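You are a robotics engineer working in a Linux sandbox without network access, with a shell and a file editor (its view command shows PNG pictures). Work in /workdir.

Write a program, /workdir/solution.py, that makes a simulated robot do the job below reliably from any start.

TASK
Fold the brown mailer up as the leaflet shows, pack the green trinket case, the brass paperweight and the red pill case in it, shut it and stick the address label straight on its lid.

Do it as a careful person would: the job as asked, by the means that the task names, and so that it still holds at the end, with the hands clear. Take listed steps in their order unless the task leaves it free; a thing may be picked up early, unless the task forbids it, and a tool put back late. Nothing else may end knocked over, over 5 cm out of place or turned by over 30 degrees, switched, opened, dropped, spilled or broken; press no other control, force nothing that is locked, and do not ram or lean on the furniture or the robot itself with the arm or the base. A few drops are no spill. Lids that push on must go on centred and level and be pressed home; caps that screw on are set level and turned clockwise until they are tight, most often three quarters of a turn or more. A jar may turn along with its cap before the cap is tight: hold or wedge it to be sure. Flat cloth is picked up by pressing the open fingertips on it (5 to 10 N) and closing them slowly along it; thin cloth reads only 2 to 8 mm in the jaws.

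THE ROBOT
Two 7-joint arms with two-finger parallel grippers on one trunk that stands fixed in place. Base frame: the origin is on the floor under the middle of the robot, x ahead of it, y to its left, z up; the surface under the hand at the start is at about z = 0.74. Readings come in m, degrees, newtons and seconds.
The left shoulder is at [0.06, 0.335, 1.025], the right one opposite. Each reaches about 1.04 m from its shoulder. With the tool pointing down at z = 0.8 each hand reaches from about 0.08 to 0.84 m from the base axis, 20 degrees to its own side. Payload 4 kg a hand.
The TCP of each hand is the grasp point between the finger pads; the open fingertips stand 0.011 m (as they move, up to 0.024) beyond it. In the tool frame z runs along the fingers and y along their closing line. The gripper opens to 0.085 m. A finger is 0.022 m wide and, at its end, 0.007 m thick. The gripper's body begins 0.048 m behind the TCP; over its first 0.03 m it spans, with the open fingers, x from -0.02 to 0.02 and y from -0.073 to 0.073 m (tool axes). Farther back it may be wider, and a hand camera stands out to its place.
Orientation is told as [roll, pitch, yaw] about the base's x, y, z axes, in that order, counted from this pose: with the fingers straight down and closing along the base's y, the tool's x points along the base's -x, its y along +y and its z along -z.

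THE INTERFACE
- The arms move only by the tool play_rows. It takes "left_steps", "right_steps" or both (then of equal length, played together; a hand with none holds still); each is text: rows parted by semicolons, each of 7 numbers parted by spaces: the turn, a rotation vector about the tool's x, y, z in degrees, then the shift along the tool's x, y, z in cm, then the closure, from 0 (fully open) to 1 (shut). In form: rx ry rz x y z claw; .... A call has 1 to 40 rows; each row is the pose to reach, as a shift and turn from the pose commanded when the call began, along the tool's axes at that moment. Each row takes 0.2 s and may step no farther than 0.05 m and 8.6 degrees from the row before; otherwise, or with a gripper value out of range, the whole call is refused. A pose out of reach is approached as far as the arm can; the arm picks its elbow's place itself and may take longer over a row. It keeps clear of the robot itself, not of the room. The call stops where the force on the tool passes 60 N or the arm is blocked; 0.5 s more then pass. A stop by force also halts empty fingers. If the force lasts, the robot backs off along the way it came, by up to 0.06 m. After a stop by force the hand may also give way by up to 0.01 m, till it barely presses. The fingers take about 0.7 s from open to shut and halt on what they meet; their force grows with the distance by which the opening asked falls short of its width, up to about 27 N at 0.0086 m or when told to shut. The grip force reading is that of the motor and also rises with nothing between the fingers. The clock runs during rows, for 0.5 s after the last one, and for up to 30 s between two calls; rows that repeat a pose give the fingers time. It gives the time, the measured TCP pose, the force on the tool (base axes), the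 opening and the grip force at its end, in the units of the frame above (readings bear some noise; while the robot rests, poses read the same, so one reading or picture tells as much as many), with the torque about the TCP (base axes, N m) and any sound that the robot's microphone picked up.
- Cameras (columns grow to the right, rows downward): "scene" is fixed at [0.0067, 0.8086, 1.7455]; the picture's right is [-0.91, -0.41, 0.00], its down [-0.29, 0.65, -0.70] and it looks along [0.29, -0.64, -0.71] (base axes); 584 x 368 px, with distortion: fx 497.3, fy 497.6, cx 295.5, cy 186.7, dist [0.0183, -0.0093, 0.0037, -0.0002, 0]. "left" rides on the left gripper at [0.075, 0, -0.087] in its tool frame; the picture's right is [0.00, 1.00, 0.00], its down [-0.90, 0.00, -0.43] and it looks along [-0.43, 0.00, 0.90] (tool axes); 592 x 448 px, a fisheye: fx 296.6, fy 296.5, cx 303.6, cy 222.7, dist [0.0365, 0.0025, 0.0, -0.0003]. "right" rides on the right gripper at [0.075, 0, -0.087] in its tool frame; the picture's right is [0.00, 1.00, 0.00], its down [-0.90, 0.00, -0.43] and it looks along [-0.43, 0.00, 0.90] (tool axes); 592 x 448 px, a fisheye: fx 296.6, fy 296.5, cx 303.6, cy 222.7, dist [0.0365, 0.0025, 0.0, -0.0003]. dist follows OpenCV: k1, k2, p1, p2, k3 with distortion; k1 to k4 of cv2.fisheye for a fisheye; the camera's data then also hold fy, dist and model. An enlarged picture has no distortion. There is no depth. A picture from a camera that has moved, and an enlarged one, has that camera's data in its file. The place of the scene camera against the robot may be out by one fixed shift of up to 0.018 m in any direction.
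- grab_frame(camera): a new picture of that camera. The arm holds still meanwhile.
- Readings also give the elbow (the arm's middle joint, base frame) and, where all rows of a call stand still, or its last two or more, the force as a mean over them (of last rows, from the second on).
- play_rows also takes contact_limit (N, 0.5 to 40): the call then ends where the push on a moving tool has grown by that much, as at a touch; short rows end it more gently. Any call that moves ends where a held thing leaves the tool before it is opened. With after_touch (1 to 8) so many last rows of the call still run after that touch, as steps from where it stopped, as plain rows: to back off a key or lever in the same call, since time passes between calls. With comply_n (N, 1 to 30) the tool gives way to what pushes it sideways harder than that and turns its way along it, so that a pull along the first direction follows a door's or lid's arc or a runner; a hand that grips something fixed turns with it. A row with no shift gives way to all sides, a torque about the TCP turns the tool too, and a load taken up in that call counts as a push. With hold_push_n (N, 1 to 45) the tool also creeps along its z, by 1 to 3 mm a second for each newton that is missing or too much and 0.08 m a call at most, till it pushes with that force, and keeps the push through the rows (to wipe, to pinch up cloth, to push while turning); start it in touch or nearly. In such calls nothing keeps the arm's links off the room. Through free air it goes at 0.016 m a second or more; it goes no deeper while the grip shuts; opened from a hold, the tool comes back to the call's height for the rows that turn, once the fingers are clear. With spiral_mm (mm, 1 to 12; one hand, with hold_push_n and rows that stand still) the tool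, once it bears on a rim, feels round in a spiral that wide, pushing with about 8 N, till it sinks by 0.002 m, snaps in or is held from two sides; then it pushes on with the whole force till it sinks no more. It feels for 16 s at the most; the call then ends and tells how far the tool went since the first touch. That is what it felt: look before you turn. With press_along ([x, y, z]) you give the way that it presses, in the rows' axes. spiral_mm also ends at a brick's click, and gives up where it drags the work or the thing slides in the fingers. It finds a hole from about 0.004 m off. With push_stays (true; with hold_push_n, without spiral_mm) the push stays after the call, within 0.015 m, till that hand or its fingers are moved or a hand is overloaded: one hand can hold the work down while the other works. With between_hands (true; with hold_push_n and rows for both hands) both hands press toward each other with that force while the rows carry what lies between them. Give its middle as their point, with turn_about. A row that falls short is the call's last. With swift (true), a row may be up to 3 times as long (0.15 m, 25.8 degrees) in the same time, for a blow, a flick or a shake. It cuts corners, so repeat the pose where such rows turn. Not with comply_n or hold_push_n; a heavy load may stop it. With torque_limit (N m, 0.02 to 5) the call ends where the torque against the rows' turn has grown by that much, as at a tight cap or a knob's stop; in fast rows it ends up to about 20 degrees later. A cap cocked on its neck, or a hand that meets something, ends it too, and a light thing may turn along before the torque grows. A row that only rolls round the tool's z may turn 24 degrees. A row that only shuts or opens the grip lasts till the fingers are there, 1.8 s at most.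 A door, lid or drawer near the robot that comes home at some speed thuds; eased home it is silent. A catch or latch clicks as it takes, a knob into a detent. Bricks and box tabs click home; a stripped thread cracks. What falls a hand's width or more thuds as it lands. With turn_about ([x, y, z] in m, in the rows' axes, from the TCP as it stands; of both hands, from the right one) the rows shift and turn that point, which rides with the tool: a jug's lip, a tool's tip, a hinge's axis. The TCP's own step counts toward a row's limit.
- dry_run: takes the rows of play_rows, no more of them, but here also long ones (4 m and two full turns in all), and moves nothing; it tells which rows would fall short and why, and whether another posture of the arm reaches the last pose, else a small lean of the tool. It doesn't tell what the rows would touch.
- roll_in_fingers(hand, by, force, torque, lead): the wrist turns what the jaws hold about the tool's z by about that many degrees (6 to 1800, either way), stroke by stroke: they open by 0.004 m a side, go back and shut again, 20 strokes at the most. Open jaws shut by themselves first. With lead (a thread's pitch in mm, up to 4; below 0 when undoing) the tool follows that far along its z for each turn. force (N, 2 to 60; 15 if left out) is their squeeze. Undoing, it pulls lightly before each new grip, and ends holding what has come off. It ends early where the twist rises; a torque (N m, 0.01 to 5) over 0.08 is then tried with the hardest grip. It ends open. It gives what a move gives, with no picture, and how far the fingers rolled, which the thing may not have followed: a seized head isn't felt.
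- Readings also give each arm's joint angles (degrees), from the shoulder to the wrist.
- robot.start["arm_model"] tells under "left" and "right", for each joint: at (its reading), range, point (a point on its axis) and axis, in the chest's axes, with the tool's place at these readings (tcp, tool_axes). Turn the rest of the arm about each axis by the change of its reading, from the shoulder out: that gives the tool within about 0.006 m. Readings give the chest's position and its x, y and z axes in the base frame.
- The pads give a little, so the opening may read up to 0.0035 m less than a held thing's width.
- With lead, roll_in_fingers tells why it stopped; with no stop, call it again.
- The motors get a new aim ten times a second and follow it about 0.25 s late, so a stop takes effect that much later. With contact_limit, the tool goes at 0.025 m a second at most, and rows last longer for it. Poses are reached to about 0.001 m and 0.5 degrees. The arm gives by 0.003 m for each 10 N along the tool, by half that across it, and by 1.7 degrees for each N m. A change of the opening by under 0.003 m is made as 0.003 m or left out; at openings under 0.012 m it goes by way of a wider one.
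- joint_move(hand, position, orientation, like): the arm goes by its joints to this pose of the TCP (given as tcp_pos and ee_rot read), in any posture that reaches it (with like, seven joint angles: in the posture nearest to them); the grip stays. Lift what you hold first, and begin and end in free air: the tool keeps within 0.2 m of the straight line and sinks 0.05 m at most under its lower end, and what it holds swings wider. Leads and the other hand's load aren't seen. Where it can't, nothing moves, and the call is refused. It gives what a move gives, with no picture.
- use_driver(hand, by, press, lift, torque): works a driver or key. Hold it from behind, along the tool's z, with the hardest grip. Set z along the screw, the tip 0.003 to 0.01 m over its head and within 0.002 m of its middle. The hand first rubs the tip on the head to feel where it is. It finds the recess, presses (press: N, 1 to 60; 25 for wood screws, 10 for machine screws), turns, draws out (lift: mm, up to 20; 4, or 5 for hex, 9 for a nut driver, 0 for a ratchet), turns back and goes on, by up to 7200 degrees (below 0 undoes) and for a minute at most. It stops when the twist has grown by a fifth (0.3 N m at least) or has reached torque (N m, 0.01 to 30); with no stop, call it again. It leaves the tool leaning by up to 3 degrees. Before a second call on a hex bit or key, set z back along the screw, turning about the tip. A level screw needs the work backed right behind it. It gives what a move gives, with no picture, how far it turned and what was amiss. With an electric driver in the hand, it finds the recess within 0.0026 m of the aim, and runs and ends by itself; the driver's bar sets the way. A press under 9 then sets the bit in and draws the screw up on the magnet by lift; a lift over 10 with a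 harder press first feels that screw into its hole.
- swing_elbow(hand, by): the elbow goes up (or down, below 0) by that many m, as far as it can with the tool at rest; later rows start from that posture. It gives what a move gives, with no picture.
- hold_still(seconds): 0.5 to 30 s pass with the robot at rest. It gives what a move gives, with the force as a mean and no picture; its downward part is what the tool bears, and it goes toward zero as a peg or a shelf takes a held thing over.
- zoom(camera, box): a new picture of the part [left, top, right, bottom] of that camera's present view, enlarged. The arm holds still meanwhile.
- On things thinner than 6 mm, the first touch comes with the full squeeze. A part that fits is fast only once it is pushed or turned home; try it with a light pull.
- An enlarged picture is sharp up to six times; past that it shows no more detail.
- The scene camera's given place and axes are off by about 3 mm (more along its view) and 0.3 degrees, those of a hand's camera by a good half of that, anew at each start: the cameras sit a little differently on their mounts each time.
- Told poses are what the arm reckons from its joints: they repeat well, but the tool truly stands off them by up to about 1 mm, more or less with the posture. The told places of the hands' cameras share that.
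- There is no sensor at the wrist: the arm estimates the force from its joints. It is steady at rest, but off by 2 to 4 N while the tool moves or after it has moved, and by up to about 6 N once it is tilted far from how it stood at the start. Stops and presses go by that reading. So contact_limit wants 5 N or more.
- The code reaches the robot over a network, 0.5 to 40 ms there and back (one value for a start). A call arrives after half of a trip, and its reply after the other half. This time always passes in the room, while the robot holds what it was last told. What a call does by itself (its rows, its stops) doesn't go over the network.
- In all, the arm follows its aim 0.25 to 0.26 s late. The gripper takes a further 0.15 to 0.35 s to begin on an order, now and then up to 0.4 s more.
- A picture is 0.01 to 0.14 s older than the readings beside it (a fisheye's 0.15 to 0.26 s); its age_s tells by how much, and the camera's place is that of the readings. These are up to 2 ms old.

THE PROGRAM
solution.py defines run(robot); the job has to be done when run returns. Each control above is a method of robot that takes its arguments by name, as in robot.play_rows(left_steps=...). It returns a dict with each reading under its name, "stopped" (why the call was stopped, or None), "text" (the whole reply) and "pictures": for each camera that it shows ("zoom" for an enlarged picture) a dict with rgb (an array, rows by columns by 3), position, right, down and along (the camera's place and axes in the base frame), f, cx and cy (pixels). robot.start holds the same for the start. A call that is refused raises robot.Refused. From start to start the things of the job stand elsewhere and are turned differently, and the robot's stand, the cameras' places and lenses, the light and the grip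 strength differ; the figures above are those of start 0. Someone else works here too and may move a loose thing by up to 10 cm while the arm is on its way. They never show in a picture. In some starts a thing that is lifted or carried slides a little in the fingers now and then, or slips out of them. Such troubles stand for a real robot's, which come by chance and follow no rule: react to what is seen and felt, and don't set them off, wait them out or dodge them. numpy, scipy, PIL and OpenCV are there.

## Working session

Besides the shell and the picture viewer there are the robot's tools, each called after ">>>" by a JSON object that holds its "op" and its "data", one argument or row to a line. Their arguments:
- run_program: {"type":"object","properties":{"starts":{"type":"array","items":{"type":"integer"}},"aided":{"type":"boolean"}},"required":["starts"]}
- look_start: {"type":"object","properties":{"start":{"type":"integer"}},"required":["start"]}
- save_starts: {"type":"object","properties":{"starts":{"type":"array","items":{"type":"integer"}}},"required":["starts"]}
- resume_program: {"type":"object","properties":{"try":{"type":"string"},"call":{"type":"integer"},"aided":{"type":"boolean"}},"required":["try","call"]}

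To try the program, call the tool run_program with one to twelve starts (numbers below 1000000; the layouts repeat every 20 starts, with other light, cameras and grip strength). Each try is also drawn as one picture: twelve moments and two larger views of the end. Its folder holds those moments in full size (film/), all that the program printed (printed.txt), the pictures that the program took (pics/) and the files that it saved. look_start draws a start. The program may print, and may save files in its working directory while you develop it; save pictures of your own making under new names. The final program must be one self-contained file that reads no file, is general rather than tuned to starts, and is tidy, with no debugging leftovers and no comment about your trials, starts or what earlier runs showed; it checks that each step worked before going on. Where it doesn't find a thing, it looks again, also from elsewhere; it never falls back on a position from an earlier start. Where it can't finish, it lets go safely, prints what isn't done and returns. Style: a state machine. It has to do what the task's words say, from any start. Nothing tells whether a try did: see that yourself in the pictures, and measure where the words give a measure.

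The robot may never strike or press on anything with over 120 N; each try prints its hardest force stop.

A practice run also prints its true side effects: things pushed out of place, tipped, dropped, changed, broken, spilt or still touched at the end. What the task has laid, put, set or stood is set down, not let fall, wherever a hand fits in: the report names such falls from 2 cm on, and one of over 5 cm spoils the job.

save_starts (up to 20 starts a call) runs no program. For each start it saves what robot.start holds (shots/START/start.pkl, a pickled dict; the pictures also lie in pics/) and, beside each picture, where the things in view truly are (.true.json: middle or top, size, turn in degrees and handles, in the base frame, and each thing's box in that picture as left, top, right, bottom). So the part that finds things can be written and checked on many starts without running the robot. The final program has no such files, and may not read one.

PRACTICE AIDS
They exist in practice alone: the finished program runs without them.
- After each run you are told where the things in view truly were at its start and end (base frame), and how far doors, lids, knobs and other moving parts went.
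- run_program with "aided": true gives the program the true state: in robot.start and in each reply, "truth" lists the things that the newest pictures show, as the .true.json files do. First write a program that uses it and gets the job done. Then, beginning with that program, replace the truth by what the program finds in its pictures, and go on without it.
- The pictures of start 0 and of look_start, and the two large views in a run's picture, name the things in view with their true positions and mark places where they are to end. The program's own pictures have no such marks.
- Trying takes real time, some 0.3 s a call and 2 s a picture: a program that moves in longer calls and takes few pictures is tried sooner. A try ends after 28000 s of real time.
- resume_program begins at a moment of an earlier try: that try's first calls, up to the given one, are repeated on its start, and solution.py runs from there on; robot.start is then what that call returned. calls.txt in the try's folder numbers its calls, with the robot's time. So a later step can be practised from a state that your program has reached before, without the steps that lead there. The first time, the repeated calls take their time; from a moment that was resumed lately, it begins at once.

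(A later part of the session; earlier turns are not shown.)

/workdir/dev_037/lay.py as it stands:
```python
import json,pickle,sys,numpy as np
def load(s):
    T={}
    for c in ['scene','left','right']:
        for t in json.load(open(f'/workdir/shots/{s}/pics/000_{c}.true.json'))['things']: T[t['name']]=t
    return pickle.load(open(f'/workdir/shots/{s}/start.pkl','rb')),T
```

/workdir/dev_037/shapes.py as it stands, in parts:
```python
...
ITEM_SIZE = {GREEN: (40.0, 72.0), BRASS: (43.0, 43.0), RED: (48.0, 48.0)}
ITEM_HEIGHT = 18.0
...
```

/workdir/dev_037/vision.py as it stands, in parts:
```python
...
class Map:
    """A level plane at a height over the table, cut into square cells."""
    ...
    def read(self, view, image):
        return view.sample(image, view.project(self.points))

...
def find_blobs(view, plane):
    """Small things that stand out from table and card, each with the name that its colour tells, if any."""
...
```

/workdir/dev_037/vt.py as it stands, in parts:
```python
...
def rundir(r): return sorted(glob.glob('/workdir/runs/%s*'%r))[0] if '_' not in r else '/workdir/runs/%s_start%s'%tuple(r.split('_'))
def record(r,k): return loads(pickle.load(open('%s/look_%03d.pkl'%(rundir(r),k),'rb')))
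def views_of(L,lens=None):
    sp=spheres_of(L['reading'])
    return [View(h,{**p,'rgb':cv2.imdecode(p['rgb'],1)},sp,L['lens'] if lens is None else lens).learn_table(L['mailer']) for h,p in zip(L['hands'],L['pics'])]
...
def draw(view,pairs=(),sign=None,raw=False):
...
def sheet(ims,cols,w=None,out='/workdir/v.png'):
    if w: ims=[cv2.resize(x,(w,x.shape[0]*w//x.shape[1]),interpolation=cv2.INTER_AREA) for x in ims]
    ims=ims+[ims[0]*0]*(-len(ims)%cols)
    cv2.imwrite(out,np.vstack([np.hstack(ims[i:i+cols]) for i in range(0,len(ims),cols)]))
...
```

>>> {"op": "run_program", "data": {
  "starts": [65,64,63,75,67,62,61,69],
  "aided": true
}}

```text
start 65: the program ran to its end; ended at 589 s after 393 calls; force stops 0; side effects: none; picture: runs/038_start65/film.png
truly, at the start (base frame, m): brown mailer middle [0.472, -0.053, 0.741], turned -66.0 degrees; green trinket case middle [0.578, -0.313, 0.748], turned -72.0 degrees; brown mailer inside top [0.476, -0.051, 0.743], turned -66.0 degrees; brass paperweight middle [0.416, -0.333, 0.748], turned -119.0 degrees; red pill case middle [0.374, -0.231, 0.749], turned 150.0 degrees; address label middle [0.396, 0.278, 0.815], turned -77.0 degrees; brown mailer left front ear middle [0.345, 0.028, 0.741], turned to -0.0 degrees (shut 90.0, open 0.0); brown mailer left outer wall middle [0.419, 0.068, 0.741], turned to -0.0 degrees (shut 90.0, open 0.0); brown mailer left wall top middle [0.406, 0.098, 0.741], turned to 0.0 degrees (shut 90.0, open 0.0); brown mailer left inner wall middle [0.393, 0.127, 0.741], turned to 0.0 degrees (shut 90.0, open 0.0); brown mailer front wall middle [0.394, -0.087, 0.741], turned to 0.0 degrees (shut 90.0, open 0.0); brown mailer left back ear middle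 [0.499, 0.095, 0.741], turned to 0.0 degrees (shut 90.0, open 0.0); brown mailer back wall middle [0.551, -0.018, 0.741], turned to -0.0 degrees (shut 90.0, open 0.0); brown mailer left lid wing middle [0.583, 0.119, 0.741], turned to 0.0 degrees (shut 90.0, open 0.0); brown mailer right front ear middle [0.446, -0.201, 0.741], turned to -0.0 degrees (shut 90.0, open 0.0); label dispenser middle [0.469, 0.295, 0.782], turned -77.0 degrees
truly, at the end (base frame, m): brown mailer middle [0.521, -0.069, 0.741], turned -87.0 degrees; green trinket case middle [0.526, -0.014, 0.751], turned 95.0 degrees; brown mailer inside top [0.525, -0.069, 0.743], turned -87.0 degrees; brass paperweight middle [0.436, -0.489, 0.748], turned -141.0 degrees; red pill case middle [0.421, -0.538, 0.749], turned 106.0 degrees; address label middle [0.396, 0.278, 0.815], turned -77.0 degrees; brown mailer left lid wing middle [0.572, 0.048, 0.855], turned to 0.1 degrees (shut 90.0, open 0.0); label dispenser middle [0.469, 0.295, 0.782], turned -77.0 degrees; brown mailer left wall top middle [0.515, 0.031, 0.799], turned to 90.7 degrees (shut 90.0, open 0.0); brown mailer tuck flap middle [0.579, -0.065, 0.935], turned to 0.1 degrees (shut 90.0, open 0.0); brown mailer left outer wall middle [0.515, 0.034, 0.771], turned to 89.5 degrees (shut 90.0, open 0.0); brown mailer lid middle [0.578, -0.065, 0.854], turned to 0.6 degrees (shut 90.0, open 0.0); brown mailer front wall middle [0.465, -0.072, 0.77], turned to 89.5 degrees (shut 90.0, open 0.0); brown mailer back wall middle [0.578, -0.065, 0.771], turned to 89.3 degrees (shut 90.0, open 0.0); brown mailer right lid wing middle [0.585, -0.179, 0.855], turned to -0.1 degrees (shut 90.0, open 0.0); brown mailer right wall top middle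 [0.527, -0.169, 0.799], turned to 92.5 degrees (shut 90.0, open 0.0)
truly, parts that move: brown mailer left front ear turns from 90 (shut) to 0 (open) degrees: -0 at the start, -74.1 to 151.9 on the way, 89.5 at the end; brown mailer left outer wall turns from 90 (shut) to 0 (open) degrees: -0 at the start, -0.1 to 90.5 on the way, 89.5 at the end; brown mailer left wall top turns from 90 (shut) to 0 (open) degrees: 0 at the start, 0 to 92 on the way, 90.7 at the end; brown mailer left inner wall turns from 90 (shut) to 0 (open) degrees: 0 at the start, 0 to 127.3 on the way, 88.6 at the end; brown mailer front wall turns from 90 (shut) to 0 (open) degrees: 0 at the start, 0 to 159.7 on the way, 89.5 at the end; brown mailer left back ear turns from 90 (shut) to 0 (open) degrees: 0 at the start, -40.9 to 149 on the way, 89.5 at the end; brown mailer back wall turns from 90 (shut) to 0 (open) degrees: -0 at the start, -0 to 151.4 on the way, 89.3 at the end; brown mailer left lid wing turns from 90 (shut) to 0 (open) degrees: 0 at the start, 0 to 0.1 on the way, 0.1 at the end

start 64: the program ran to its end; ended at 760 s after 474 calls; force stops 0; side effects: none; picture: runs/038_start64/film.png
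truly, at the start (base frame, m): brown mailer middle [0.432, 0.124, 0.741], turned -81.0 degrees; green trinket case middle [0.651, -0.071, 0.748], turned -139.0 degrees; brown mailer inside top [0.436, 0.125, 0.743], turned -81.0 degrees; brass paperweight middle [0.337, -0.184, 0.748], turned -6.0 degrees; red pill case middle [0.502, -0.138, 0.749], turned -131.0 degrees; address label middle [0.354, 0.39, 0.815], turned -62.0 degrees; brown mailer left back ear middle [0.494, 0.261, 0.741], turned to 0.0 degrees (shut 90.0, open 0.0); brown mailer right inner wall middle [0.464, -0.07, 0.741], turned to 0.0 degrees (shut 90.0, open 0.0); brown mailer left outer wall middle [0.41, 0.255, 0.741], turned to -0.0 degrees (shut 90.0, open 0.0); brown mailer left wall top middle [0.405, 0.287, 0.741], turned to 0.0 degrees (shut 90.0, open 0.0); label dispenser middle [0.42, 0.424, 0.782], turned -62.0 degrees; brown mailer left inner wall middle [0.399, 0.318, 0.741], turned to 0.0 degrees (shut 90.0, open 0.0); brown mailer right wall top middle [0.459, -0.039, 0.741], turned to 0.0 degrees (shut 90.0, open 0.0); brown mailer left lid wing middle [0.581, 0.264, 0.741], turned to 0.0 degrees (shut 90.0, open 0.0); brown mailer right outer wall middle [0.453, -0.007, 0.741], turned to -0.0 degrees (shut 90.0, open 0.0); brown mailer back wall middle [0.516, 0.138, 0.741], turned to -0.0 degrees (shut 90.0, open 0.0)
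truly, at the end (base frame, m): address label middle [0.519, -0.113, 0.799], turned -87.0 degrees; brown mailer lid middle [0.518, -0.092, 0.797], turned to 91.5 degrees (shut 90.0, open 0.0); brown mailer left wall top middle [0.512, 0.008, 0.8], turned to 89.6 degrees (shut 90.0, open 0.0); brown mailer right wall top middle [0.522, -0.192, 0.8], turned to 89.1 degrees (shut 90.0, open 0.0); brown mailer left lid wing middle [0.513, -0.002, 0.776], turned to 94.6 degrees (shut 90.0, open 0.0); brown mailer back wall middle [0.573, -0.089, 0.771], turned to 90.9 degrees (shut 90.0, open 0.0); brown mailer left inner wall middle [0.512, 0.004, 0.771], turned to 89.7 degrees (shut 90.0, open 0.0); brown mailer left outer wall middle [0.511, 0.011, 0.771], turned to 89.5 degrees (shut 90.0, open 0.0); brown mailer tuck flap middle [0.463, -0.095, 0.769], turned to 88.0 degrees (shut 90.0, open 0.0); brown mailer front wall middle [0.46, -0.095, 0.77], turned to 89.4 degrees (shut 90.0, open 0.0); brown mailer right outer wall middle [0.523, -0.196, 0.771], turned to 89.5 degrees (shut 90.0, open 0.0); brown mailer right lid wing middle [0.523, -0.182, 0.776], turned to 96.4 degrees (shut 90.0, open 0.0); brown mailer right inner wall middle [0.522, -0.188, 0.771], turned to 90.2 degrees (shut 90.0, open 0.0); mailer leaflet middle [0.859, 0.069, 0.873], turned -91.0 degrees
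truly, parts that move: brown mailer left back ear turns from 90 (shut) to 0 (open) degrees: 0 at the start, -41.8 to 150.2 on the way, 89.5 at the end; brown mailer right inner wall turns from 90 (shut) to 0 (open) degrees: 0 at the start, 0 to 127.9 on the way, 90.2 at the end; brown mailer left outer wall turns from 90 (shut) to 0 (open) degrees: -0 at the start, -0.1 to 90.5 on the way, 89.5 at the end; brown mailer left wall top turns from 90 (shut) to 0 (open) degrees: 0 at the start, 0 to 93.2 on the way, 89.6 at the end; brown mailer left inner wall turns from 90 (shut) to 0 (open) degrees: 0 at the start, 0 to 128.1 on the way, 89.7 at the end; brown mailer right wall top turns from 90 (shut) to 0 (open) degrees: 0 at the start, 0 to 92.5 on the way, 89.1 at the end; brown mailer left lid wing turns from 90 (shut) to 0 (open) degrees: 0 at the start, 0 to 164 on the way, 94.6 at the end; brown mailer right outer wall turns from 90 (shut) to 0 (open) degrees: -0 at the start, -0.1 to 90.5 on the way, 89.5 at the end
The mailer is packed and shut; the label lies -0.9 degrees askew.

start 63: the program ran to its end; ended at 806 s after 491 calls; force stops 1, the hardest at 60 N; side effects: none; picture: runs/038_start63/film.png
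truly, at the start (base frame, m): brown mailer middle [0.332, 0.047, 0.741], turned -92.0 degrees; green trinket case middle [0.315, -0.329, 0.748], turned -136.0 degrees; brown mailer inside top [0.336, 0.047, 0.743], turned -92.0 degrees; brass paperweight middle [0.491, -0.197, 0.748], turned -27.0 degrees; red pill case middle [0.426, -0.308, 0.749], turned 145.0 degrees; address label middle [0.465, 0.299, 0.815], turned -53.0 degrees; brown mailer left lid wing middle [0.507, 0.153, 0.741], turned to 0.0 degrees (shut 90.0, open 0.0); brown mailer left back ear middle [0.422, 0.168, 0.741], turned to 0.0 degrees (shut 90.0, open 0.0); brown mailer lid middle [0.502, 0.04, 0.741], turned to -0.0 degrees (shut 90.0, open 0.0); brown mailer tuck flap middle [0.582, 0.036, 0.741], turned to -0.0 degrees (shut 90.0, open 0.0); label dispenser middle [0.524, 0.344, 0.782], turned -53.0 degrees; brown mailer back wall middle [0.418, 0.043, 0.741], turned to -0.0 degrees (shut 90.0, open 0.0); brown mailer left outer wall middle [0.338, 0.18, 0.741], turned to -0.0 degrees (shut 90.0, open 0.0); brown mailer left wall top middle [0.339, 0.212, 0.741], turned to 0.0 degrees (shut 90.0, open 0.0); brown mailer left inner wall middle [0.341, 0.244, 0.741], turned to 0.0 degrees (shut 90.0, open 0.0); mailer leaflet middle [0.811, 0.137, 0.873], turned -97.0 degrees
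truly, at the end (base frame, m): address label middle [0.528, -0.096, 0.799], turned -85.0 degrees; brown mailer lid middle [0.525, -0.072, 0.797], turned to 91.5 degrees (shut 90.0, open 0.0); brown mailer left wall top middle [0.518, 0.028, 0.8], turned to 87.6 degrees (shut 90.0, open 0.0); brown mailer right wall top middle [0.53, -0.172, 0.8], turned to 89.5 degrees (shut 90.0, open 0.0); brown mailer left lid wing middle [0.52, 0.017, 0.776], turned to 96.1 degrees (shut 90.0, open 0.0); brown mailer left inner wall middle [0.519, 0.024, 0.771], turned to 91.7 degrees (shut 90.0, open 0.0); brown mailer back wall middle [0.58, -0.069, 0.771], turned to 90.9 degrees (shut 90.0, open 0.0); brown mailer left outer wall middle [0.518, 0.031, 0.771], turned to 89.5 degrees (shut 90.0, open 0.0); brown mailer tuck flap middle [0.47, -0.075, 0.769], turned to 88.1 degrees (shut 90.0, open 0.0); brown mailer front wall middle [0.467, -0.075, 0.77], turned to 89.4 degrees (shut 90.0, open 0.0); brown mailer right outer wall middle [0.53, -0.176, 0.771], turned to 89.5 degrees (shut 90.0, open 0.0); brown mailer right lid wing middle [0.53, -0.162, 0.776], turned to 95.1 degrees (shut 90.0, open 0.0); brown mailer right inner wall middle [0.53, -0.168, 0.771], turned to 89.8 degrees (shut 90.0, open 0.0); mailer leaflet middle [0.811, 0.137, 0.873], turned -97.0 degrees; label dispenser middle [0.524, 0.344, 0.782], turned -53.0 degrees
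truly, parts that move: brown mailer left lid wing turns from 90 (shut) to 0 (open) degrees: 0 at the start, 0 to 166.1 on the way, 96.1 at the end; brown mailer left back ear turns from 90 (shut) to 0 (open) degrees: 0 at the start, -39.5 to 150.1 on the way, 89.5 at the end; brown mailer lid turns from 90 (shut) to 0 (open) degrees: -0 at the start, -17.2 to 91.5 on the way, 91.5 at the end; brown mailer tuck flap turns from 90 (shut) to 0 (open) degrees: -0 at the start, -0 to 124.3 on the way, 88.1 at the end; brown mailer back wall turns from 90 (shut) to 0 (open) degrees: -0 at the start, -0 to 151 on the way, 90.9 at the end; brown mailer left outer wall turns from 90 (shut) to 0 (open) degrees: -0 at the start, -0.1 to 90.5 on the way, 89.5 at the end; brown mailer left wall top turns from 90 (shut) to 0 (open) degrees: 0 at the start, 0 to 90.5 on the way, 87.6 at the end; brown mailer left inner wall turns from 90 (shut) to 0 (open) degrees: 0 at the start, 0 to 125.7 on the way, 91.7 at the end
The mailer is packed and shut; the label lies 1.7 degrees askew.

start 75: the program ran to its end; ended at 752 s after 473 calls; force stops 0; side effects: none; picture: runs/038_start75/film.png
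truly, at the start (base frame, m): brown mailer middle [0.482, 0.016, 0.741], turned -90.0 degrees; green trinket case middle [0.529, -0.37, 0.748], turned -72.0 degrees; brown mailer inside top [0.486, 0.016, 0.743], turned -90.0 degrees; brass paperweight middle [0.67, -0.165, 0.748], turned -21.0 degrees; red pill case middle [0.392, -0.294, 0.749], turned -93.0 degrees; address label middle [0.564, 0.278, 0.815], turned -63.0 degrees; brown mailer right inner wall middle [0.481, -0.18, 0.741], turned to 0.0 degrees (shut 90.0, open 0.0); brown mailer left front ear middle [0.398, 0.141, 0.741], turned to -0.0 degrees (shut 90.0, open 0.0); brown mailer left outer wall middle [0.482, 0.149, 0.741], turned to -0.0 degrees (shut 90.0, open 0.0); brown mailer right wall top middle [0.481, -0.149, 0.741], turned to 0.0 degrees (shut 90.0, open 0.0); brown mailer left wall top middle [0.482, 0.181, 0.741], turned to 0.0 degrees (shut 90.0, open 0.0); brown mailer left inner wall middle [0.483, 0.213, 0.741], turned to 0.0 degrees (shut 90.0, open 0.0); brown mailer front wall middle [0.396, 0.017, 0.741], turned to 0.0 degrees (shut 90.0, open 0.0); brown mailer left back ear middle [0.566, 0.141, 0.741], turned to 0.0 degrees (shut 90.0, open 0.0); brown mailer right outer wall middle [0.481, -0.116, 0.741], turned to -0.0 degrees (shut 90.0, open 0.0); brown mailer right back ear middle [0.565, -0.109, 0.741], turned to 0.0 degrees (shut 90.0, open 0.0)
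truly, at the end (base frame, m): brown mailer middle [0.527, -0.071, 0.741], turned -87.0 degrees; address label middle [0.532, -0.088, 0.799], turned -86.0 degrees; brown mailer right wall top middle [0.533, -0.171, 0.8], turned to 89.5 degrees (shut 90.0, open 0.0); brown mailer lid middle [0.527, -0.071, 0.797], turned to 91.5 degrees (shut 90.0, open 0.0); brown mailer right lid wing middle [0.533, -0.161, 0.776], turned to 95.0 degrees (shut 90.0, open 0.0); brown mailer left wall top middle [0.521, 0.029, 0.8], turned to 90.0 degrees (shut 90.0, open 0.0); brown mailer right inner wall middle [0.533, -0.167, 0.771], turned to 89.8 degrees (shut 90.0, open 0.0); brown mailer right outer wall middle [0.533, -0.174, 0.771], turned to 89.5 degrees (shut 90.0, open 0.0); brown mailer left outer wall middle [0.521, 0.033, 0.771], turned to 89.5 degrees (shut 90.0, open 0.0); brown mailer left lid wing middle [0.522, 0.019, 0.776], turned to 96.7 degrees (shut 90.0, open 0.0); brown mailer back wall middle [0.583, -0.068, 0.771], turned to 90.9 degrees (shut 90.0, open 0.0); brown mailer left inner wall middle [0.521, 0.025, 0.771], turned to 89.3 degrees (shut 90.0, open 0.0); brown mailer tuck flap middle [0.473, -0.074, 0.769], turned to 88.0 degrees (shut 90.0, open 0.0); brown mailer front wall middle [0.47, -0.074, 0.77], turned to 89.4 degrees (shut 90.0, open 0.0); label dispenser middle [0.63, 0.312, 0.782], turned -63.0 degrees; mailer leaflet middle [0.902, -0.12, 0.873], turned -101.0 degrees
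truly, parts that move: brown mailer right inner wall turns from 90 (shut) to 0 (open) degrees: 0 at the start, 0 to 126.3 on the way, 89.8 at the end; brown mailer left front ear turns from 90 (shut) to 0 (open) degrees: -0 at the start, -73.5 to 153.1 on the way, 89.5 at the end; brown mailer left outer wall turns from 90 (shut) to 0 (open) degrees: -0 at the start, -0.1 to 90.5 on the way, 89.5 at the end; brown mailer right wall top turns from 90 (shut) to 0 (open) degrees: 0 at the start, 0 to 92.5 on the way, 89.5 at the end; brown mailer left wall top turns from 90 (shut) to 0 (open) degrees: 0 at the start, 0 to 92.7 on the way, 90 at the end; brown mailer left inner wall turns from 90 (shut) to 0 (open) degrees: 0 at the start, 0 to 127.7 on the way, 89.3 at the end; brown mailer front wall turns from 90 (shut) to 0 (open) degrees: 0 at the start, 0 to 159.5 on the way, 89.4 at the end; brown mailer left back ear turns from 90 (shut) to 0 (open) degrees: 0 at the start, -41.3 to 149.7 on the way, 89.5 at the end
The mailer is packed and shut; the label lies 1.1 degrees askew.

start 67: the program ran to its end; ended at 737 s after 441 calls; force stops 0; side effects: none; picture: runs/038_start67/film.png
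truly, at the start (base frame, m): brown mailer middle [0.498, -0.06, 0.741], turned -53.0 degrees; green trinket case middle [0.715, -0.242, 0.748], turned 90.0 degrees; brown mailer inside top [0.501, -0.058, 0.743], turned -53.0 degrees; brass paperweight middle [0.496, -0.298, 0.748], turned -66.0 degrees; red pill case middle [0.388, -0.33, 0.749], turned 95.0 degrees; address label middle [0.611, 0.217, 0.815], turned -60.0 degrees; brown mailer left lid wing middle [0.567, 0.132, 0.741], turned to 0.0 degrees (shut 90.0, open 0.0); brown mailer left back ear middle [0.491, 0.09, 0.741], turned to 0.0 degrees (shut 90.0, open 0.0); brown mailer lid middle [0.634, 0.041, 0.741], turned to -0.0 degrees (shut 90.0, open 0.0); brown mailer back wall middle [0.566, -0.009, 0.741], turned to -0.0 degrees (shut 90.0, open 0.0); brown mailer left outer wall middle [0.419, 0.046, 0.741], turned to -0.0 degrees (shut 90.0, open 0.0); brown mailer left wall top middle [0.399, 0.072, 0.741], turned to 0.0 degrees (shut 90.0, open 0.0); brown mailer left inner wall middle [0.38, 0.098, 0.741], turned to 0.0 degrees (shut 90.0, open 0.0); label dispenser middle [0.675, 0.255, 0.782], turned -60.0 degrees; brown mailer tuck flap middle [0.698, 0.089, 0.741], turned to -0.0 degrees (shut 90.0, open 0.0); brown mailer left front ear middle [0.356, -0.01, 0.741], turned to -0.0 degrees (shut 90.0, open 0.0)
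truly, at the end (base frame, m): brown mailer middle [0.523, -0.071, 0.741], turned -86.0 degrees; address label middle [0.528, -0.088, 0.799], turned -88.0 degrees; brown mailer right wall top middle [0.529, -0.171, 0.799], turned to 90.7 degrees (shut 90.0, open 0.0); brown mailer lid middle [0.523, -0.071, 0.797], turned to 91.5 degrees (shut 90.0, open 0.0); brown mailer left wall top middle [0.516, 0.029, 0.8], turned to 86.5 degrees (shut 90.0, open 0.0); brown mailer right lid wing middle [0.529, -0.161, 0.776], turned to 95.3 degrees (shut 90.0, open 0.0); brown mailer right inner wall middle [0.529, -0.168, 0.771], turned to 88.6 degrees (shut 90.0, open 0.0); brown mailer right outer wall middle [0.529, -0.175, 0.771], turned to 89.5 degrees (shut 90.0, open 0.0); brown mailer left outer wall middle [0.516, 0.032, 0.771], turned to 89.5 degrees (shut 90.0, open 0.0); brown mailer left lid wing middle [0.517, 0.018, 0.776], turned to 96.2 degrees (shut 90.0, open 0.0); brown mailer back wall middle [0.578, -0.068, 0.771], turned to 90.9 degrees (shut 90.0, open 0.0); brown mailer left inner wall middle [0.516, 0.025, 0.771], turned to 92.7 degrees (shut 90.0, open 0.0); brown mailer tuck flap middle [0.469, -0.075, 0.769], turned to 88.1 degrees (shut 90.0, open 0.0); brown mailer front wall middle [0.466, -0.075, 0.77], turned to 89.4 degrees (shut 90.0, open 0.0); label dispenser middle [0.675, 0.255, 0.782], turned -60.0 degrees
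truly, parts that move: brown mailer left lid wing turns from 90 (shut) to 0 (open) degrees: 0 at the start, 0 to 166.3 on the way, 96.2 at the end; brown mailer left back ear turns from 90 (shut) to 0 (open) degrees: 0 at the start, -40.8 to 149.6 on the way, 89.5 at the end; brown mailer lid turns from 90 (shut) to 0 (open) degrees: -0 at the start, -16 to 91.5 on the way, 91.5 at the end; brown mailer back wall turns from 90 (shut) to 0 (open) degrees: -0 at the start, -0 to 151.3 on the way, 90.9 at the end; brown mailer left outer wall turns from 90 (shut) to 0 (open) degrees: -0 at the start, -0.1 to 90.5 on the way, 89.5 at the end; brown mailer left wall top turns from 90 (shut) to 0 (open) degrees: 0 at the start, 0 to 89.6 on the way, 86.5 at the end; brown mailer left inner wall turns from 90 (shut) to 0 (open) degrees: 0 at the start, 0 to 124.9 on the way, 92.7 at the end; brown mailer tuck flap turns from 90 (shut) to 0 (open) degrees: -0 at the start, -0 to 135.8 on the way, 88.1 at the end
The mailer is packed and shut; the label lies -0.7 degrees askew.

start 62: the program ran to its end; ended at 797 s after 486 calls; force stops 0; side effects: none; picture: runs/038_start62/film.png
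truly, at the start (base frame, m): brown mailer middle [0.436, 0.076, 0.741], turned -61.0 degrees; green trinket case middle [0.383, -0.179, 0.748], turned 96.0 degrees; brown mailer inside top [0.439, 0.078, 0.743], turned -61.0 degrees; brass paperweight middle [0.556, -0.254, 0.748], turned 69.0 degrees; red pill case middle [0.648, -0.172, 0.749], turned -112.0 degrees; address label middle [0.35, 0.4, 0.815], turned -94.0 degrees; brown mailer left back ear middle [0.448, 0.226, 0.741], turned to 0.0 degrees (shut 90.0, open 0.0); brown mailer left outer wall middle [0.371, 0.192, 0.741], turned to -0.0 degrees (shut 90.0, open 0.0); brown mailer left wall top middle [0.355, 0.22, 0.741], turned to 0.0 degrees (shut 90.0, open 0.0); brown mailer left inner wall middle [0.339, 0.247, 0.741], turned to 0.0 degrees (shut 90.0, open 0.0); brown mailer right front ear middle [0.424, -0.074, 0.741], turned to -0.0 degrees (shut 90.0, open 0.0); label dispenser middle [0.425, 0.395, 0.782], turned -94.0 degrees; brown mailer left front ear middle [0.301, 0.143, 0.741], turned to -0.0 degrees (shut 90.0, open 0.0); brown mailer back wall middle [0.51, 0.118, 0.741], turned to -0.0 degrees (shut 90.0, open 0.0); brown mailer left lid wing middle [0.528, 0.258, 0.741], turned to 0.0 degrees (shut 90.0, open 0.0); brown mailer right inner wall middle [0.532, -0.095, 0.741], turned to 0.0 degrees (shut 90.0, open 0.0)
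truly, at the end (base frame, m): brown mailer middle [0.514, -0.091, 0.741], turned -87.0 degrees; address label middle [0.514, -0.111, 0.799], turned -87.0 degrees; brown mailer right wall top middle [0.519, -0.191, 0.799], turned to 90.8 degrees (shut 90.0, open 0.0); brown mailer lid middle [0.514, -0.091, 0.797], turned to 91.5 degrees (shut 90.0, open 0.0); brown mailer right lid wing middle [0.519, -0.181, 0.776], turned to 95.3 degrees (shut 90.0, open 0.0); brown mailer left wall top middle [0.508, 0.009, 0.8], turned to 86.1 degrees (shut 90.0, open 0.0); brown mailer right inner wall middle [0.519, -0.188, 0.771], turned to 88.5 degrees (shut 90.0, open 0.0); brown mailer right outer wall middle [0.519, -0.195, 0.771], turned to 89.5 degrees (shut 90.0, open 0.0); brown mailer left outer wall middle [0.508, 0.012, 0.771], turned to 89.5 degrees (shut 90.0, open 0.0); brown mailer back wall middle [0.57, -0.088, 0.771], turned to 90.9 degrees (shut 90.0, open 0.0); brown mailer left lid wing middle [0.509, -0.002, 0.776], turned to 96.3 degrees (shut 90.0, open 0.0); brown mailer left inner wall middle [0.508, 0.005, 0.771], turned to 93.2 degrees (shut 90.0, open 0.0); brown mailer tuck flap middle [0.46, -0.094, 0.769], turned to 88.0 degrees (shut 90.0, open 0.0); brown mailer front wall middle [0.457, -0.095, 0.77], turned to 89.4 degrees (shut 90.0, open 0.0); label dispenser middle [0.425, 0.395, 0.782], turned -94.0 degrees; mailer leaflet middle [0.876, 0.097, 0.873], turned -100.0 degrees
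truly, parts that move: brown mailer left back ear turns from 90 (shut) to 0 (open) degrees: 0 at the start, -41.9 to 147.3 on the way, 89.5 at the end; brown mailer left outer wall turns from 90 (shut) to 0 (open) degrees: -0 at the start, -0.1 to 90.5 on the way, 89.5 at the end; brown mailer left wall top turns from 90 (shut) to 0 (open) degrees: 0 at the start, 0 to 90.2 on the way, 86.1 at the end; brown mailer left inner wall turns from 90 (shut) to 0 (open) degrees: 0 at the start, 0 to 125.6 on the way, 93.2 at the end; brown mailer right front ear turns from 90 (shut) to 0 (open) degrees: -0 at the start, -75.3 to 150.9 on the way, 89.5 at the end; brown mailer left front ear turns from 90 (shut) to 0 (open) degrees: -0 at the start, -75.3 to 150.9 on the way, 89.5 at the end; brown mailer back wall turns from 90 (shut) to 0 (open) degrees: -0 at the start, -0 to 151.6 on the way, 90.9 at the end; brown mailer left lid wing turns from 90 (shut) to 0 (open) degrees: 0 at the start, 0 to 166.1 on the way, 96.3 at the end
The mailer is packed and shut; the label lies 1.1 degrees askew.

start 61: the program ran to its end; ended at 761 s after 459 calls; force stops 0; side effects: none; picture: runs/038_start61/film.png
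truly, at the start (base frame, m): brown mailer middle [0.406, -0.052, 0.741], turned -90.0 degrees; green trinket case middle [0.682, -0.174, 0.748], turned -156.0 degrees; brown mailer inside top [0.41, -0.052, 0.743], turned -90.0 degrees; brass paperweight middle [0.533, -0.248, 0.748], turned -153.0 degrees; red pill case middle [0.405, -0.363, 0.749], turned 32.0 degrees; address label middle [0.468, 0.309, 0.815], turned -89.0 degrees; brown mailer right inner wall middle [0.404, -0.248, 0.741], turned to 0.0 degrees (shut 90.0, open 0.0); brown mailer right wall top middle [0.405, -0.217, 0.741], turned to 0.0 degrees (shut 90.0, open 0.0); brown mailer right back ear middle [0.489, -0.177, 0.741], turned to 0.0 degrees (shut 90.0, open 0.0); brown mailer right outer wall middle [0.405, -0.184, 0.741], turned to -0.0 degrees (shut 90.0, open 0.0); brown mailer left back ear middle [0.491, 0.072, 0.741], turned to 0.0 degrees (shut 90.0, open 0.0); brown mailer right lid wing middle [0.575, -0.166, 0.741], turned to 0.0 degrees (shut 90.0, open 0.0); brown mailer left outer wall middle [0.407, 0.081, 0.741], turned to -0.0 degrees (shut 90.0, open 0.0); brown mailer left wall top middle [0.407, 0.113, 0.741], turned to 0.0 degrees (shut 90.0, open 0.0); brown mailer left inner wall middle [0.407, 0.145, 0.741], turned to 0.0 degrees (shut 90.0, open 0.0); brown mailer left lid wing middle [0.577, 0.06, 0.741], turned to 0.0 degrees (shut 90.0, open 0.0)
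truly, at the end (base frame, m): brown mailer middle [0.525, -0.072, 0.741], turned -88.0 degrees; address label middle [0.527, -0.09, 0.799], turned -87.0 degrees; brown mailer right wall top middle [0.529, -0.172, 0.799], turned to 90.9 degrees (shut 90.0, open 0.0); brown mailer lid middle [0.526, -0.072, 0.797], turned to 91.5 degrees (shut 90.0, open 0.0); brown mailer right lid wing middle [0.529, -0.161, 0.776], turned to 97.2 degrees (shut 90.0, open 0.0); brown mailer left wall top middle [0.521, 0.028, 0.8], turned to 87.3 degrees (shut 90.0, open 0.0); brown mailer right inner wall middle [0.529, -0.168, 0.771], turned to 88.4 degrees (shut 90.0, open 0.0); brown mailer right outer wall middle [0.529, -0.175, 0.771], turned to 89.5 degrees (shut 90.0, open 0.0); brown mailer left outer wall middle [0.521, 0.032, 0.771], turned to 89.5 degrees (shut 90.0, open 0.0); brown mailer back wall middle [0.581, -0.07, 0.771], turned to 90.9 degrees (shut 90.0, open 0.0); brown mailer left lid wing middle [0.522, 0.018, 0.776], turned to 96.4 degrees (shut 90.0, open 0.0); brown mailer left inner wall middle [0.521, 0.025, 0.771], turned to 92.0 degrees (shut 90.0, open 0.0); brown mailer tuck flap middle [0.471, -0.074, 0.769], turned to 88.1 degrees (shut 90.0, open 0.0); brown mailer front wall middle [0.468, -0.074, 0.77], turned to 89.4 degrees (shut 90.0, open 0.0); label dispenser middle [0.543, 0.31, 0.782], turned -89.0 degrees; mailer leaflet middle [0.895, -0.053, 0.873], turned -94.0 degrees
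truly, parts that move: brown mailer right inner wall turns from 90 (shut) to 0 (open) degrees: 0 at the start, 0 to 128.9 on the way, 88.4 at the end; brown mailer right wall top turns from 90 (shut) to 0 (open) degrees: 0 at the start, 0 to 92.7 on the way, 90.9 at the end; brown mailer right back ear turns from 90 (shut) to 0 (open) degrees: 0 at the start, -43 to 149.5 on the way, 89.5 at the end; brown mailer right outer wall turns from 90 (shut) to 0 (open) degrees: -0 at the start, -0.1 to 90.5 on the way, 89.5 at the end; brown mailer left back ear turns from 90 (shut) to 0 (open) degrees: 0 at the start, -43 to 149.7 on the way, 89.5 at the end; brown mailer right lid wing turns from 90 (shut) to 0 (open) degrees: 0 at the start, -25.8 to 167.5 on the way, 97.2 at the end; brown mailer left outer wall turns from 90 (shut) to 0 (open) degrees: -0 at the start, -0.1 to 90.5 on the way, 89.5 at the end; brown mailer left wall top turns from 90 (shut) to 0 (open) degrees: 0 at the start, 0 to 91.1 on the way, 87.3 at the end
The mailer is packed and shut; the label lies 0.8 degrees askew.

start 69: the program ran to its end; ended at 682 s after 429 calls; force stops 0; side effects: none; picture: runs/038_start69/film.png
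truly, at the start (base frame, m): brown mailer middle [0.556, 0.016, 0.741], turned -83.0 degrees; green trinket case middle [0.613, -0.249, 0.748], turned 177.0 degrees; brown mailer inside top [0.56, 0.016, 0.743], turned -83.0 degrees; brass paperweight middle [0.493, -0.382, 0.748], turned 173.0 degrees; red pill case middle [0.401, -0.332, 0.749], turned -101.0 degrees; address label middle [0.634, 0.314, 0.815], turned -105.0 degrees; brown mailer left outer wall middle [0.539, 0.147, 0.741], turned to -0.0 degrees (shut 90.0, open 0.0); brown mailer left wall top middle [0.535, 0.179, 0.741], turned to 0.0 degrees (shut 90.0, open 0.0); brown mailer left front ear middle [0.457, 0.129, 0.741], turned to -0.0 degrees (shut 90.0, open 0.0); brown mailer left inner wall middle [0.531, 0.211, 0.741], turned to 0.0 degrees (shut 90.0, open 0.0); brown mailer left back ear middle [0.624, 0.15, 0.741], turned to 0.0 degrees (shut 90.0, open 0.0); brown mailer front wall middle [0.472, 0.005, 0.741], turned to 0.0 degrees (shut 90.0, open 0.0); brown mailer back wall middle [0.641, 0.026, 0.741], turned to -0.0 degrees (shut 90.0, open 0.0); brown mailer left lid wing middle [0.711, 0.15, 0.741], turned to 0.0 degrees (shut 90.0, open 0.0); label dispenser middle [0.706, 0.295, 0.782], turned -105.0 degrees; brown mailer lid middle [0.724, 0.037, 0.741], turned to -0.0 degrees (shut 90.0, open 0.0)
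truly, at the end (base frame, m): brown mailer middle [0.515, -0.091, 0.741], turned -87.0 degrees; address label middle [0.517, -0.111, 0.799], turned -87.0 degrees; brown mailer right wall top middle [0.52, -0.192, 0.799], turned to 90.6 degrees (shut 90.0, open 0.0); brown mailer lid middle [0.515, -0.091, 0.797], turned to 91.5 degrees (shut 90.0, open 0.0); brown mailer right lid wing middle [0.52, -0.181, 0.776], turned to 96.2 degrees (shut 90.0, open 0.0); brown mailer left wall top middle [0.51, 0.009, 0.8], turned to 87.6 degrees (shut 90.0, open 0.0); brown mailer right inner wall middle [0.519, -0.188, 0.771], turned to 88.7 degrees (shut 90.0, open 0.0); brown mailer right outer wall middle [0.52, -0.195, 0.771], turned to 89.5 degrees (shut 90.0, open 0.0); brown mailer left outer wall middle [0.51, 0.012, 0.771], turned to 89.5 degrees (shut 90.0, open 0.0); brown mailer back wall middle [0.571, -0.089, 0.771], turned to 90.9 degrees (shut 90.0, open 0.0); brown mailer left lid wing middle [0.511, -0.002, 0.776], turned to 96.3 degrees (shut 90.0, open 0.0); brown mailer left inner wall middle [0.51, 0.005, 0.771], turned to 91.7 degrees (shut 90.0, open 0.0); brown mailer tuck flap middle [0.461, -0.094, 0.769], turned to 88.1 degrees (shut 90.0, open 0.0); brown mailer front wall middle [0.458, -0.094, 0.77], turned to 89.4 degrees (shut 90.0, open 0.0); label dispenser middle [0.706, 0.295, 0.782], turned -105.0 degrees
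truly, parts that move: brown mailer left outer wall turns from 90 (shut) to 0 (open) degrees: -0 at the start, -0.1 to 90.5 on the way, 89.5 at the end; brown mailer left wall top turns from 90 (shut) to 0 (open) degrees: 0 at the start, 0 to 90.5 on the way, 87.6 at the end; brown mailer left front ear turns from 90 (shut) to 0 (open) degrees: -0 at the start, -72.9 to 150.9 on the way, 89.5 at the end; brown mailer left inner wall turns from 90 (shut) to 0 (open) degrees: 0 at the start, 0 to 125.9 on the way, 91.7 at the end; brown mailer left back ear turns from 90 (shut) to 0 (open) degrees: 0 at the start, -40.4 to 148.7 on the way, 89.5 at the end; brown mailer front wall turns from 90 (shut) to 0 (open) degrees: 0 at the start, 0 to 159.3 on the way, 89.4 at the end; brown mailer back wall turns from 90 (shut) to 0 (open) degrees: -0 at the start, -0 to 151.3 on the way, 90.9 at the end; brown mailer left lid wing turns from 90 (shut) to 0 (open) degrees: 0 at the start, 0 to 168.2 on the way, 96.3 at the end
The mailer is packed and shut; the label lies 0.7 degrees askew.
```

```bash
cd /workdir; sed -n '/^11pack/,$p' runs/038_start65/log.txt | cut -c1-400; echo; echo ---63; grep -n 'TROUBLE\|force\|stopped\|leant\|OOR' runs/038_start63/log.txt | cut -c1-500; for s in 64 75 67 62 61 69; do echo --$s; grep 'TROUBLE\|leant\|OOR' runs/038_start$s/log.txt | cut -c1-300; done; python3 /tmp/flip.py 038
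```

```text
11pack #261 t422: g {#276 stopped in row 2 (right hand): the force on the tool changed by as much as was asked; the commanded pose now lies on the row's lin} in (-53,15) /(-55,8,11)
12pack #284 t455: {#290 stopped in row 3 (right hand): the force on the tool changed by as much as was asked; the commanded pose now lies on the row's lin} TROUBLE a move ended early (stopped in row 3 (right hand): the force on the to
12pack #293 t464: RECOVERED TROUBLE the brass paperweight keeps moving
12pack #341 t522: RECOVERED TROUBLE the brass paperweight keeps moving

---63
4:2front_ #66 t94: {#78 stopped in row 1 (right hand): the force on the tool passed its limit at 60 N (the readings are from after the stop); the commande} TROUBLE a move ended early (stopped in row 1 (right hand): the force on the to
--64
12pack #272 t440: b TROUBLE a move ended early (stopped in row 7 (right hand): the held thing left
--75
1make_r #12 t13: g TROUBLE a move ended early (stopped in row 16 (right hand): the held thing lef
13pack #312 t487: r(-0,-3) TROUBLE a move ended early (stopped in row 1 (right hand): the held thing left
--67
--62
1make_r #12 t13: b TROUBLE a move ended early (stopped in row 1 (right hand): the held thing left
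1make_r #24 t34: {#28 left hand OOR: row 9 (row 9: joint 4 at its end; short by 0.029 m and 2.0 degrees)} RECOVERED b TROUBLE a move ended early (stopped in row 2 (right hand): the held thing left
1make_r #45 t62: {#49 left hand OOR: row 9 (row 9: joint 4 at its end; short by 0.025 m and 2.0 degrees)} RECOVERED b g r goal(460,-60,-87) 15 mv27 goal(460,-60,-87)
--61
1make_r #13 t28: w36.4 TROUBLE the red pill case is not in the fingers
--69
l 38_61 [7, 16]; l 38_62 [7, 8, 16]; l 38_63 [4, 7, 16]; l 38_64 [7]; l 38_65 [7]; l 38_67 [7, 16]; l 38_75 [7, 16]; r 38_61 [10, 13, 14]; r 38_62 [10, 13]; r 38_63 [10]; r 38_64 [10]; r 38_65 [10]; r 38_67 [10, 13, 14]; r 38_69 [10]; r 38_75 [10, 13, 14]; 
(16, 'right') 44 38_61 394 [-53 100 -66  86  -2  57 116]
(18, 'left') 69 38_69 395 [-35  70   5 100  91 -87  80]
(18, 'right') 71 38_64 437 [ 25  86 -48 112  25 -64 139]
```

View /workdir/runs/038_start65/film.png

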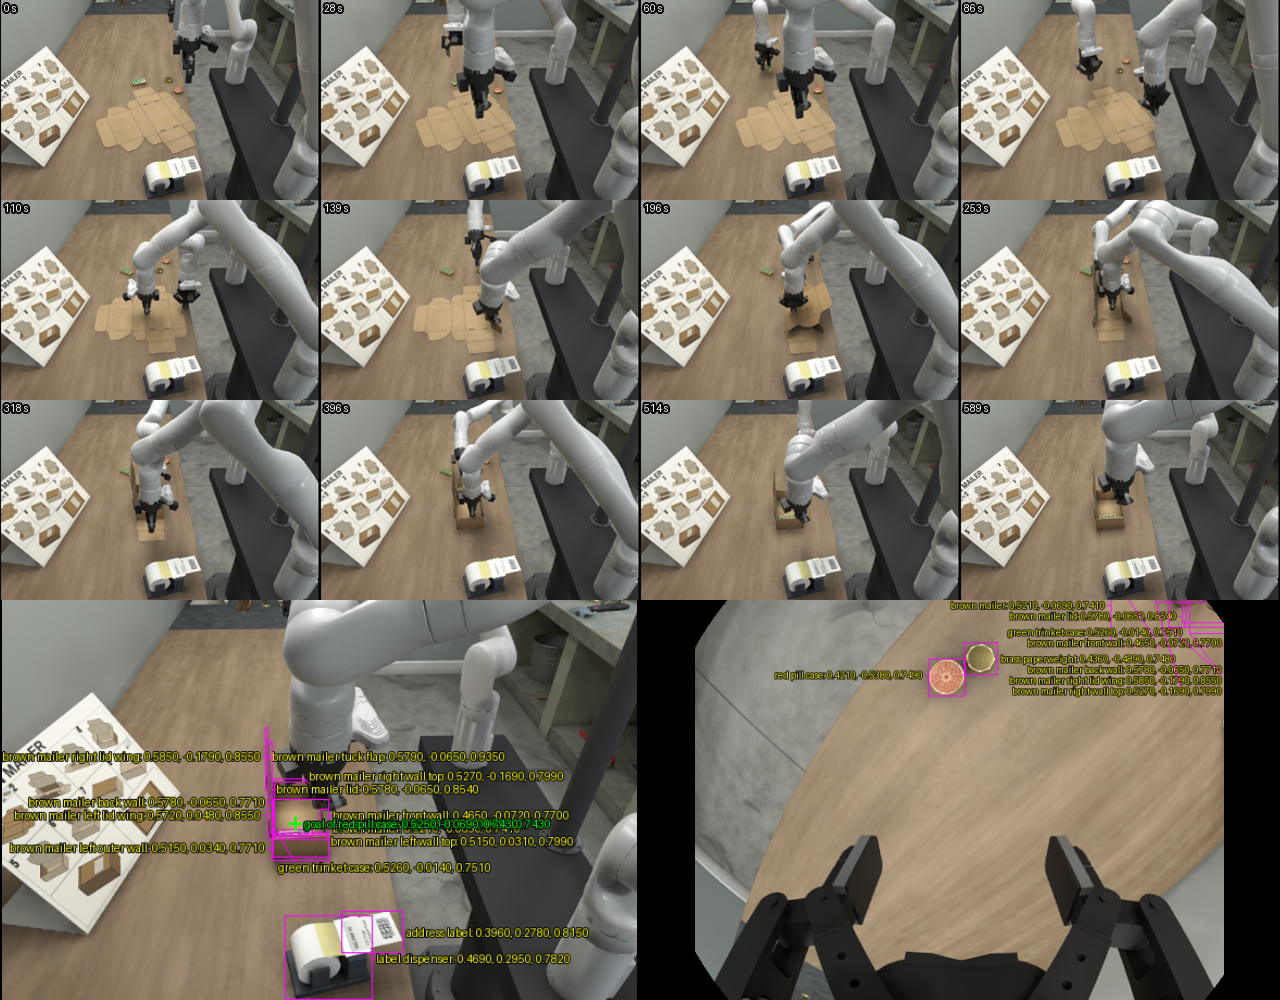

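```bash
cd /workdir; sed -n '1,/^2front/p' runs/038_start65/log.txt | cut -c1-400; cat dev/vt.py; sed -n 284,296p runs/038_start65/trace.txt >/dev/null; awk '$1>=284 && $1<=296' runs/038_start65/trace.txt | sed 's/ l\[.*r\[/ r[/'; grep -A1 '^2front' runs/038_start63/log.txt | cut -c1-700; awk '$1>=72 && $1<=80' runs/038_start63/trace.txt
```

```text
0survey #0 t0: edge 331.5 leaf 824.0 items 3
1make_r #13 t20: b g r goal(480,-60,-87)
2front_ #67 t97: lag8 12 fw=23/24 mv7 13 fw=?/91 rfe=-41/-39 lfe=-41/-39
"""vision test helpers"""
import sys, time, pickle, glob
sys.path.insert(0,'/workdir/dev')
exec(''.join(open('/workdir/dev/%s.py' % n).read() for n in ('motion','shapes','vision','plan','job','dbg')))
class R: pass
def new_lens(): return {(h,k):0.0 for h in HANDS for k in LENS_ERRORS}
def spheres_of(reading):
    r=R(); r.start=reading; a=Arms(r)
    return [np.concatenate(v) for v in zip(*[hand_spheres(a.measured(h),1000*np.array(reading[h+'_elbow'])) for h in HANDS])]
def rundir(r): return sorted(glob.glob('/workdir/runs/%s*'%r))[0] if '_' not in r else '/workdir/runs/%s_start%s'%tuple(r.split('_'))
def record(r,k): return loads(pickle.load(open('%s/look_%03d.pkl'%(rundir(r),k),'rb')))
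def views_of(L,lens=None):
    sp=spheres_of(L['reading'])
    return [View(h,{**p,'rgb':cv2.imdecode(p['rgb'],1)},sp,L['lens'] if lens is None else lens).learn_table(L['mailer']) for h,p in zip(L['hands'],L['pics'])]
def true_state(L,base=None):
    T=L['T']; s=dict(base or L['mailer'] or MAILER.lying(0,0,0)); m=T.get('brown mailer')
    if m: s.update(x=m['centre'][0]*1000,y=m['centre'][1]*1000,yaw=m['yaw'])
    for n in MAILER.creases:
        t=T.get('brown mailer '+TRUE_NAME.get(n,n))
        if t: s[n]=t['now']
    return s
def draw(view,pairs=(),sign=None,raw=False):
    c=view.colour; g=c[...,2]; im=np.clip(np.exp(np.stack([g-c[...,1],g,g+c[...,0]],-1))-4,0,255)
    if sign: im=np.repeat(np.clip(view.signs[sign]*120+60,0,255)[...,None],3,2)
    im[view.open==0]*=np.array([1,.55,.55]); im=np.ascontiguousarray(im.astype(np.uint8))
    for body,state in pairs:
        if state is None: continue
        if raw:
            for r in body.rings(state): cv2.polylines(im,[np.int32(view.project(r)*16)],True,(255,255,0),1,cv2.LINE_AA,4)
        o,p,e,n=outline_samples(view,body,state)
        if not len(e): continue
        d=edge_offsets(view,body.sign,e,n,4)
        for q,k in zip(e,d): cv2.circle(im,tuple(np.int32(q*16)),22,(0,255,0) if abs(k)<2 else (0,0,255),-1,cv2.LINE_AA,4)
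    return im
def sheet(ims,cols,w=None,out='/workdir/v.png'):
    if w: ims=[cv2.resize(x,(w,x.shape[0]*w//x.shape[1]),interpolation=cv2.INTER_AREA) for x in ims]
    ims=ims+[ims[0]*0]*(-len(ims)%cols)
    cv2.imwrite(out,np.vstack([np.hstack(ims[i:i+cols]) for i in range(0,len(ims),cols)]))
def err(s,t,period=360):
    if s is None: return 'None'
    return '%.0f,%.0f'%(s['x']-1000*t['centre'][0],s['y']-1000*t['centre'][1])+(',%.1f'%wrap(s['yaw']-t['yaw'],period) if period else '')
def view_ok(v,p): return v.sample(v.open,v.project(p+np.pad(np.array(circle(48)),((0,0),(0,1))))).all()
284 play t455 r[ 509 -264  898] F[1 0 0] w60.5 q-43,47,-60,97,18,54,148
285 play t457 r[ 509 -264  898] F[1 0 0] w60.5 q-43,47,-60,97,18,54,148
286 play t460 r[ 471 -438  829] F[2 0 0] w77.5 q-39,37,-37,109,34,43,125
287 hold t460 r[ 471 -438  829] F[1 0 0] w77.5 q-39,37,-37,109,34,43,125
289 play t462 r[ 462 -430  783] F[ 1 -1  0] w62.9 q-35,41,-32,113,39,35,119
290 play t464 r[ 463 -429  769] F[1 0 2] w62.9 q-34,42,-30,114,41,33,117
294 play t466 r[ 461 -428  840] F[ 0 -1 -2] w74.8 q-40,35,-38,111,33,43,124
295 play t468 r[ 461 -428  840] F[ 0 -1 -2] w74.8 q-40,35,-38,111,33,43,124
296 play t470 r[ 460 -448 1024] F[ 0 -2 -1] w74.8 q-51,21,-48,92,18,72,141
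2front_ #66 t94: {#78 stopped in row 1 (right hand): the force on the tool passed its limit at 60 N (the readings are from after the stop); the commande} TROUBLE a move ended early (stopped in row 1 (right hand): the force on the to
2front_ #81 t108: 12 fw=?/2 r goal(450,-200,-87) RECOVERED lag8 19 fw=22/22 mv6 20 fw=?/92 rfe=-41/-39 lfe=-41/-39
3lift_w #146 t220: lag6 23 rw=27/27
72 play t103 l[ 489 -216  770] F[ 0  0 -1] w0.0 q47,62,-2,56,-8,54,-40 r[ 298 -223  854] F[0 0 0] w0.0 q-14,20,-47,134,27,35,33
73 play t104 l[ 491 -218  767] F[-3  5 22] w0.0 q47,62,-2,56,-8,53,-40 r[ 298 -223  854] F[0 0 0] w0.0 q-14,20,-47,134,27,35,33
74 hold t105 l[ 491 -218  767] F[-3  4 22] w0.0 q47,62,-2,56,-8,53,-40 r[ 298 -223  854] F[0 0 0] w0.0 q-14,20,-47,134,27,35,33
77 play t107 l[ 491 -218  767] F[-3  4 22] w0.0 q47,62,-2,56,-8,52,-40 r[ 311 -224  768] F[ 0  0 -1] w0.0 q6,33,-23,138,49,16,15
78 play t108 l[ 491 -218  767] F[1 0 1] w0.0 q47,62,-2,56,-8,53,-40 r[ 311 -225  764] F[0 0 0] w0.0 q7,34,-21,138,50,15,14
```

```bash
cd /workdir; cat > /tmp/a.py <<'E'
exec(open('/workdir/dev/vt.py').read())
import os
ims=[]
ks=[int(f[-7:-4]) for f in sorted(glob.glob(rundir('038_65')+'/look_*.pkl'))]
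first=True
for k in ks:
    L=record('038_65',k)
    if L['tag'][:2] not in ('1m','11','12'): continue
    T=L['T']; 
    s=' '.join('%s(%.0f,%.0f,%.0f)'%(n[0],*(1000*np.array(T[n]['centre']))) for n in ITEM_SIZE if n in T)
    if L['hands']==['right']:
        v=views_of(L)[0]
        plane = Map((220, -760), (860, 200), 1.5, ITEM_HEIGHT / 2)
        print(k,L['tag'],s,'|',[(n and n[0],np.int32(f.origin[:2]).tolist()) for n,f in find_blobs(v,plane)], np.int32(1000*np.array(L['reading']['right_tcp_pos'])))
        if L['tag'][:2]=='12' and len(ims)<6: ims+= [draw(v),draw(v,sign='item')]
    if k>48: break
sheet(ims,2,500)
E
python3 /tmp/a.py
```

```text
4 1make_r g(578,-313,748) b(416,-333,748) r(374,-231,749) | [('r', [373, -229]), ('b', [415, -333])] [ 429 -336  826]
5 1make_r g(578,-313,748) b(462,-430,748) r(374,-231,749) | [('g', [576, -313])] [ 568 -317  827]
6 1make_r g(652,-419,748) b(462,-430,748) r(374,-231,749) | [('r', [375, -229])] [ 385 -231  825]
38 11pack g(652,-419,748) b(462,-430,748) r(421,-538,749) | [('g', [652, -420])] [ 659 -424  829]
41 12pack g(526,-14,751) b(462,-430,748) r(421,-538,749) | [('b', [462, -429])] [ 471 -437  828]
43 12pack g(526,-14,751) b(436,-489,748) r(421,-538,749) | [] [ 471 -436  826]
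44 12pack g(526,-14,751) b(436,-489,748) r(421,-538,749) | [] [ 486 -430  885]
45 12pack g(526,-14,751) b(436,-489,748) r(421,-538,749) | [('b', [436, -488]), ('r', [418, -538])] [ 521 -500  965]
46 12pack g(526,-14,751) b(436,-489,748) r(421,-538,749) | [] [ 440 -500  826]
47 12pack g(526,-14,751) b(436,-489,748) r(421,-538,749) | [] [ 461 -489  885]
48 12pack g(526,-14,751) b(436,-489,748) r(421,-538,749) | [('b', [435, -491]), ('r', [420, -538])] [ 496 -559  965]
49 12pack g(526,-14,751) b(436,-489,748) r(421,-538,749) | [] [ 436 -503  826]
```

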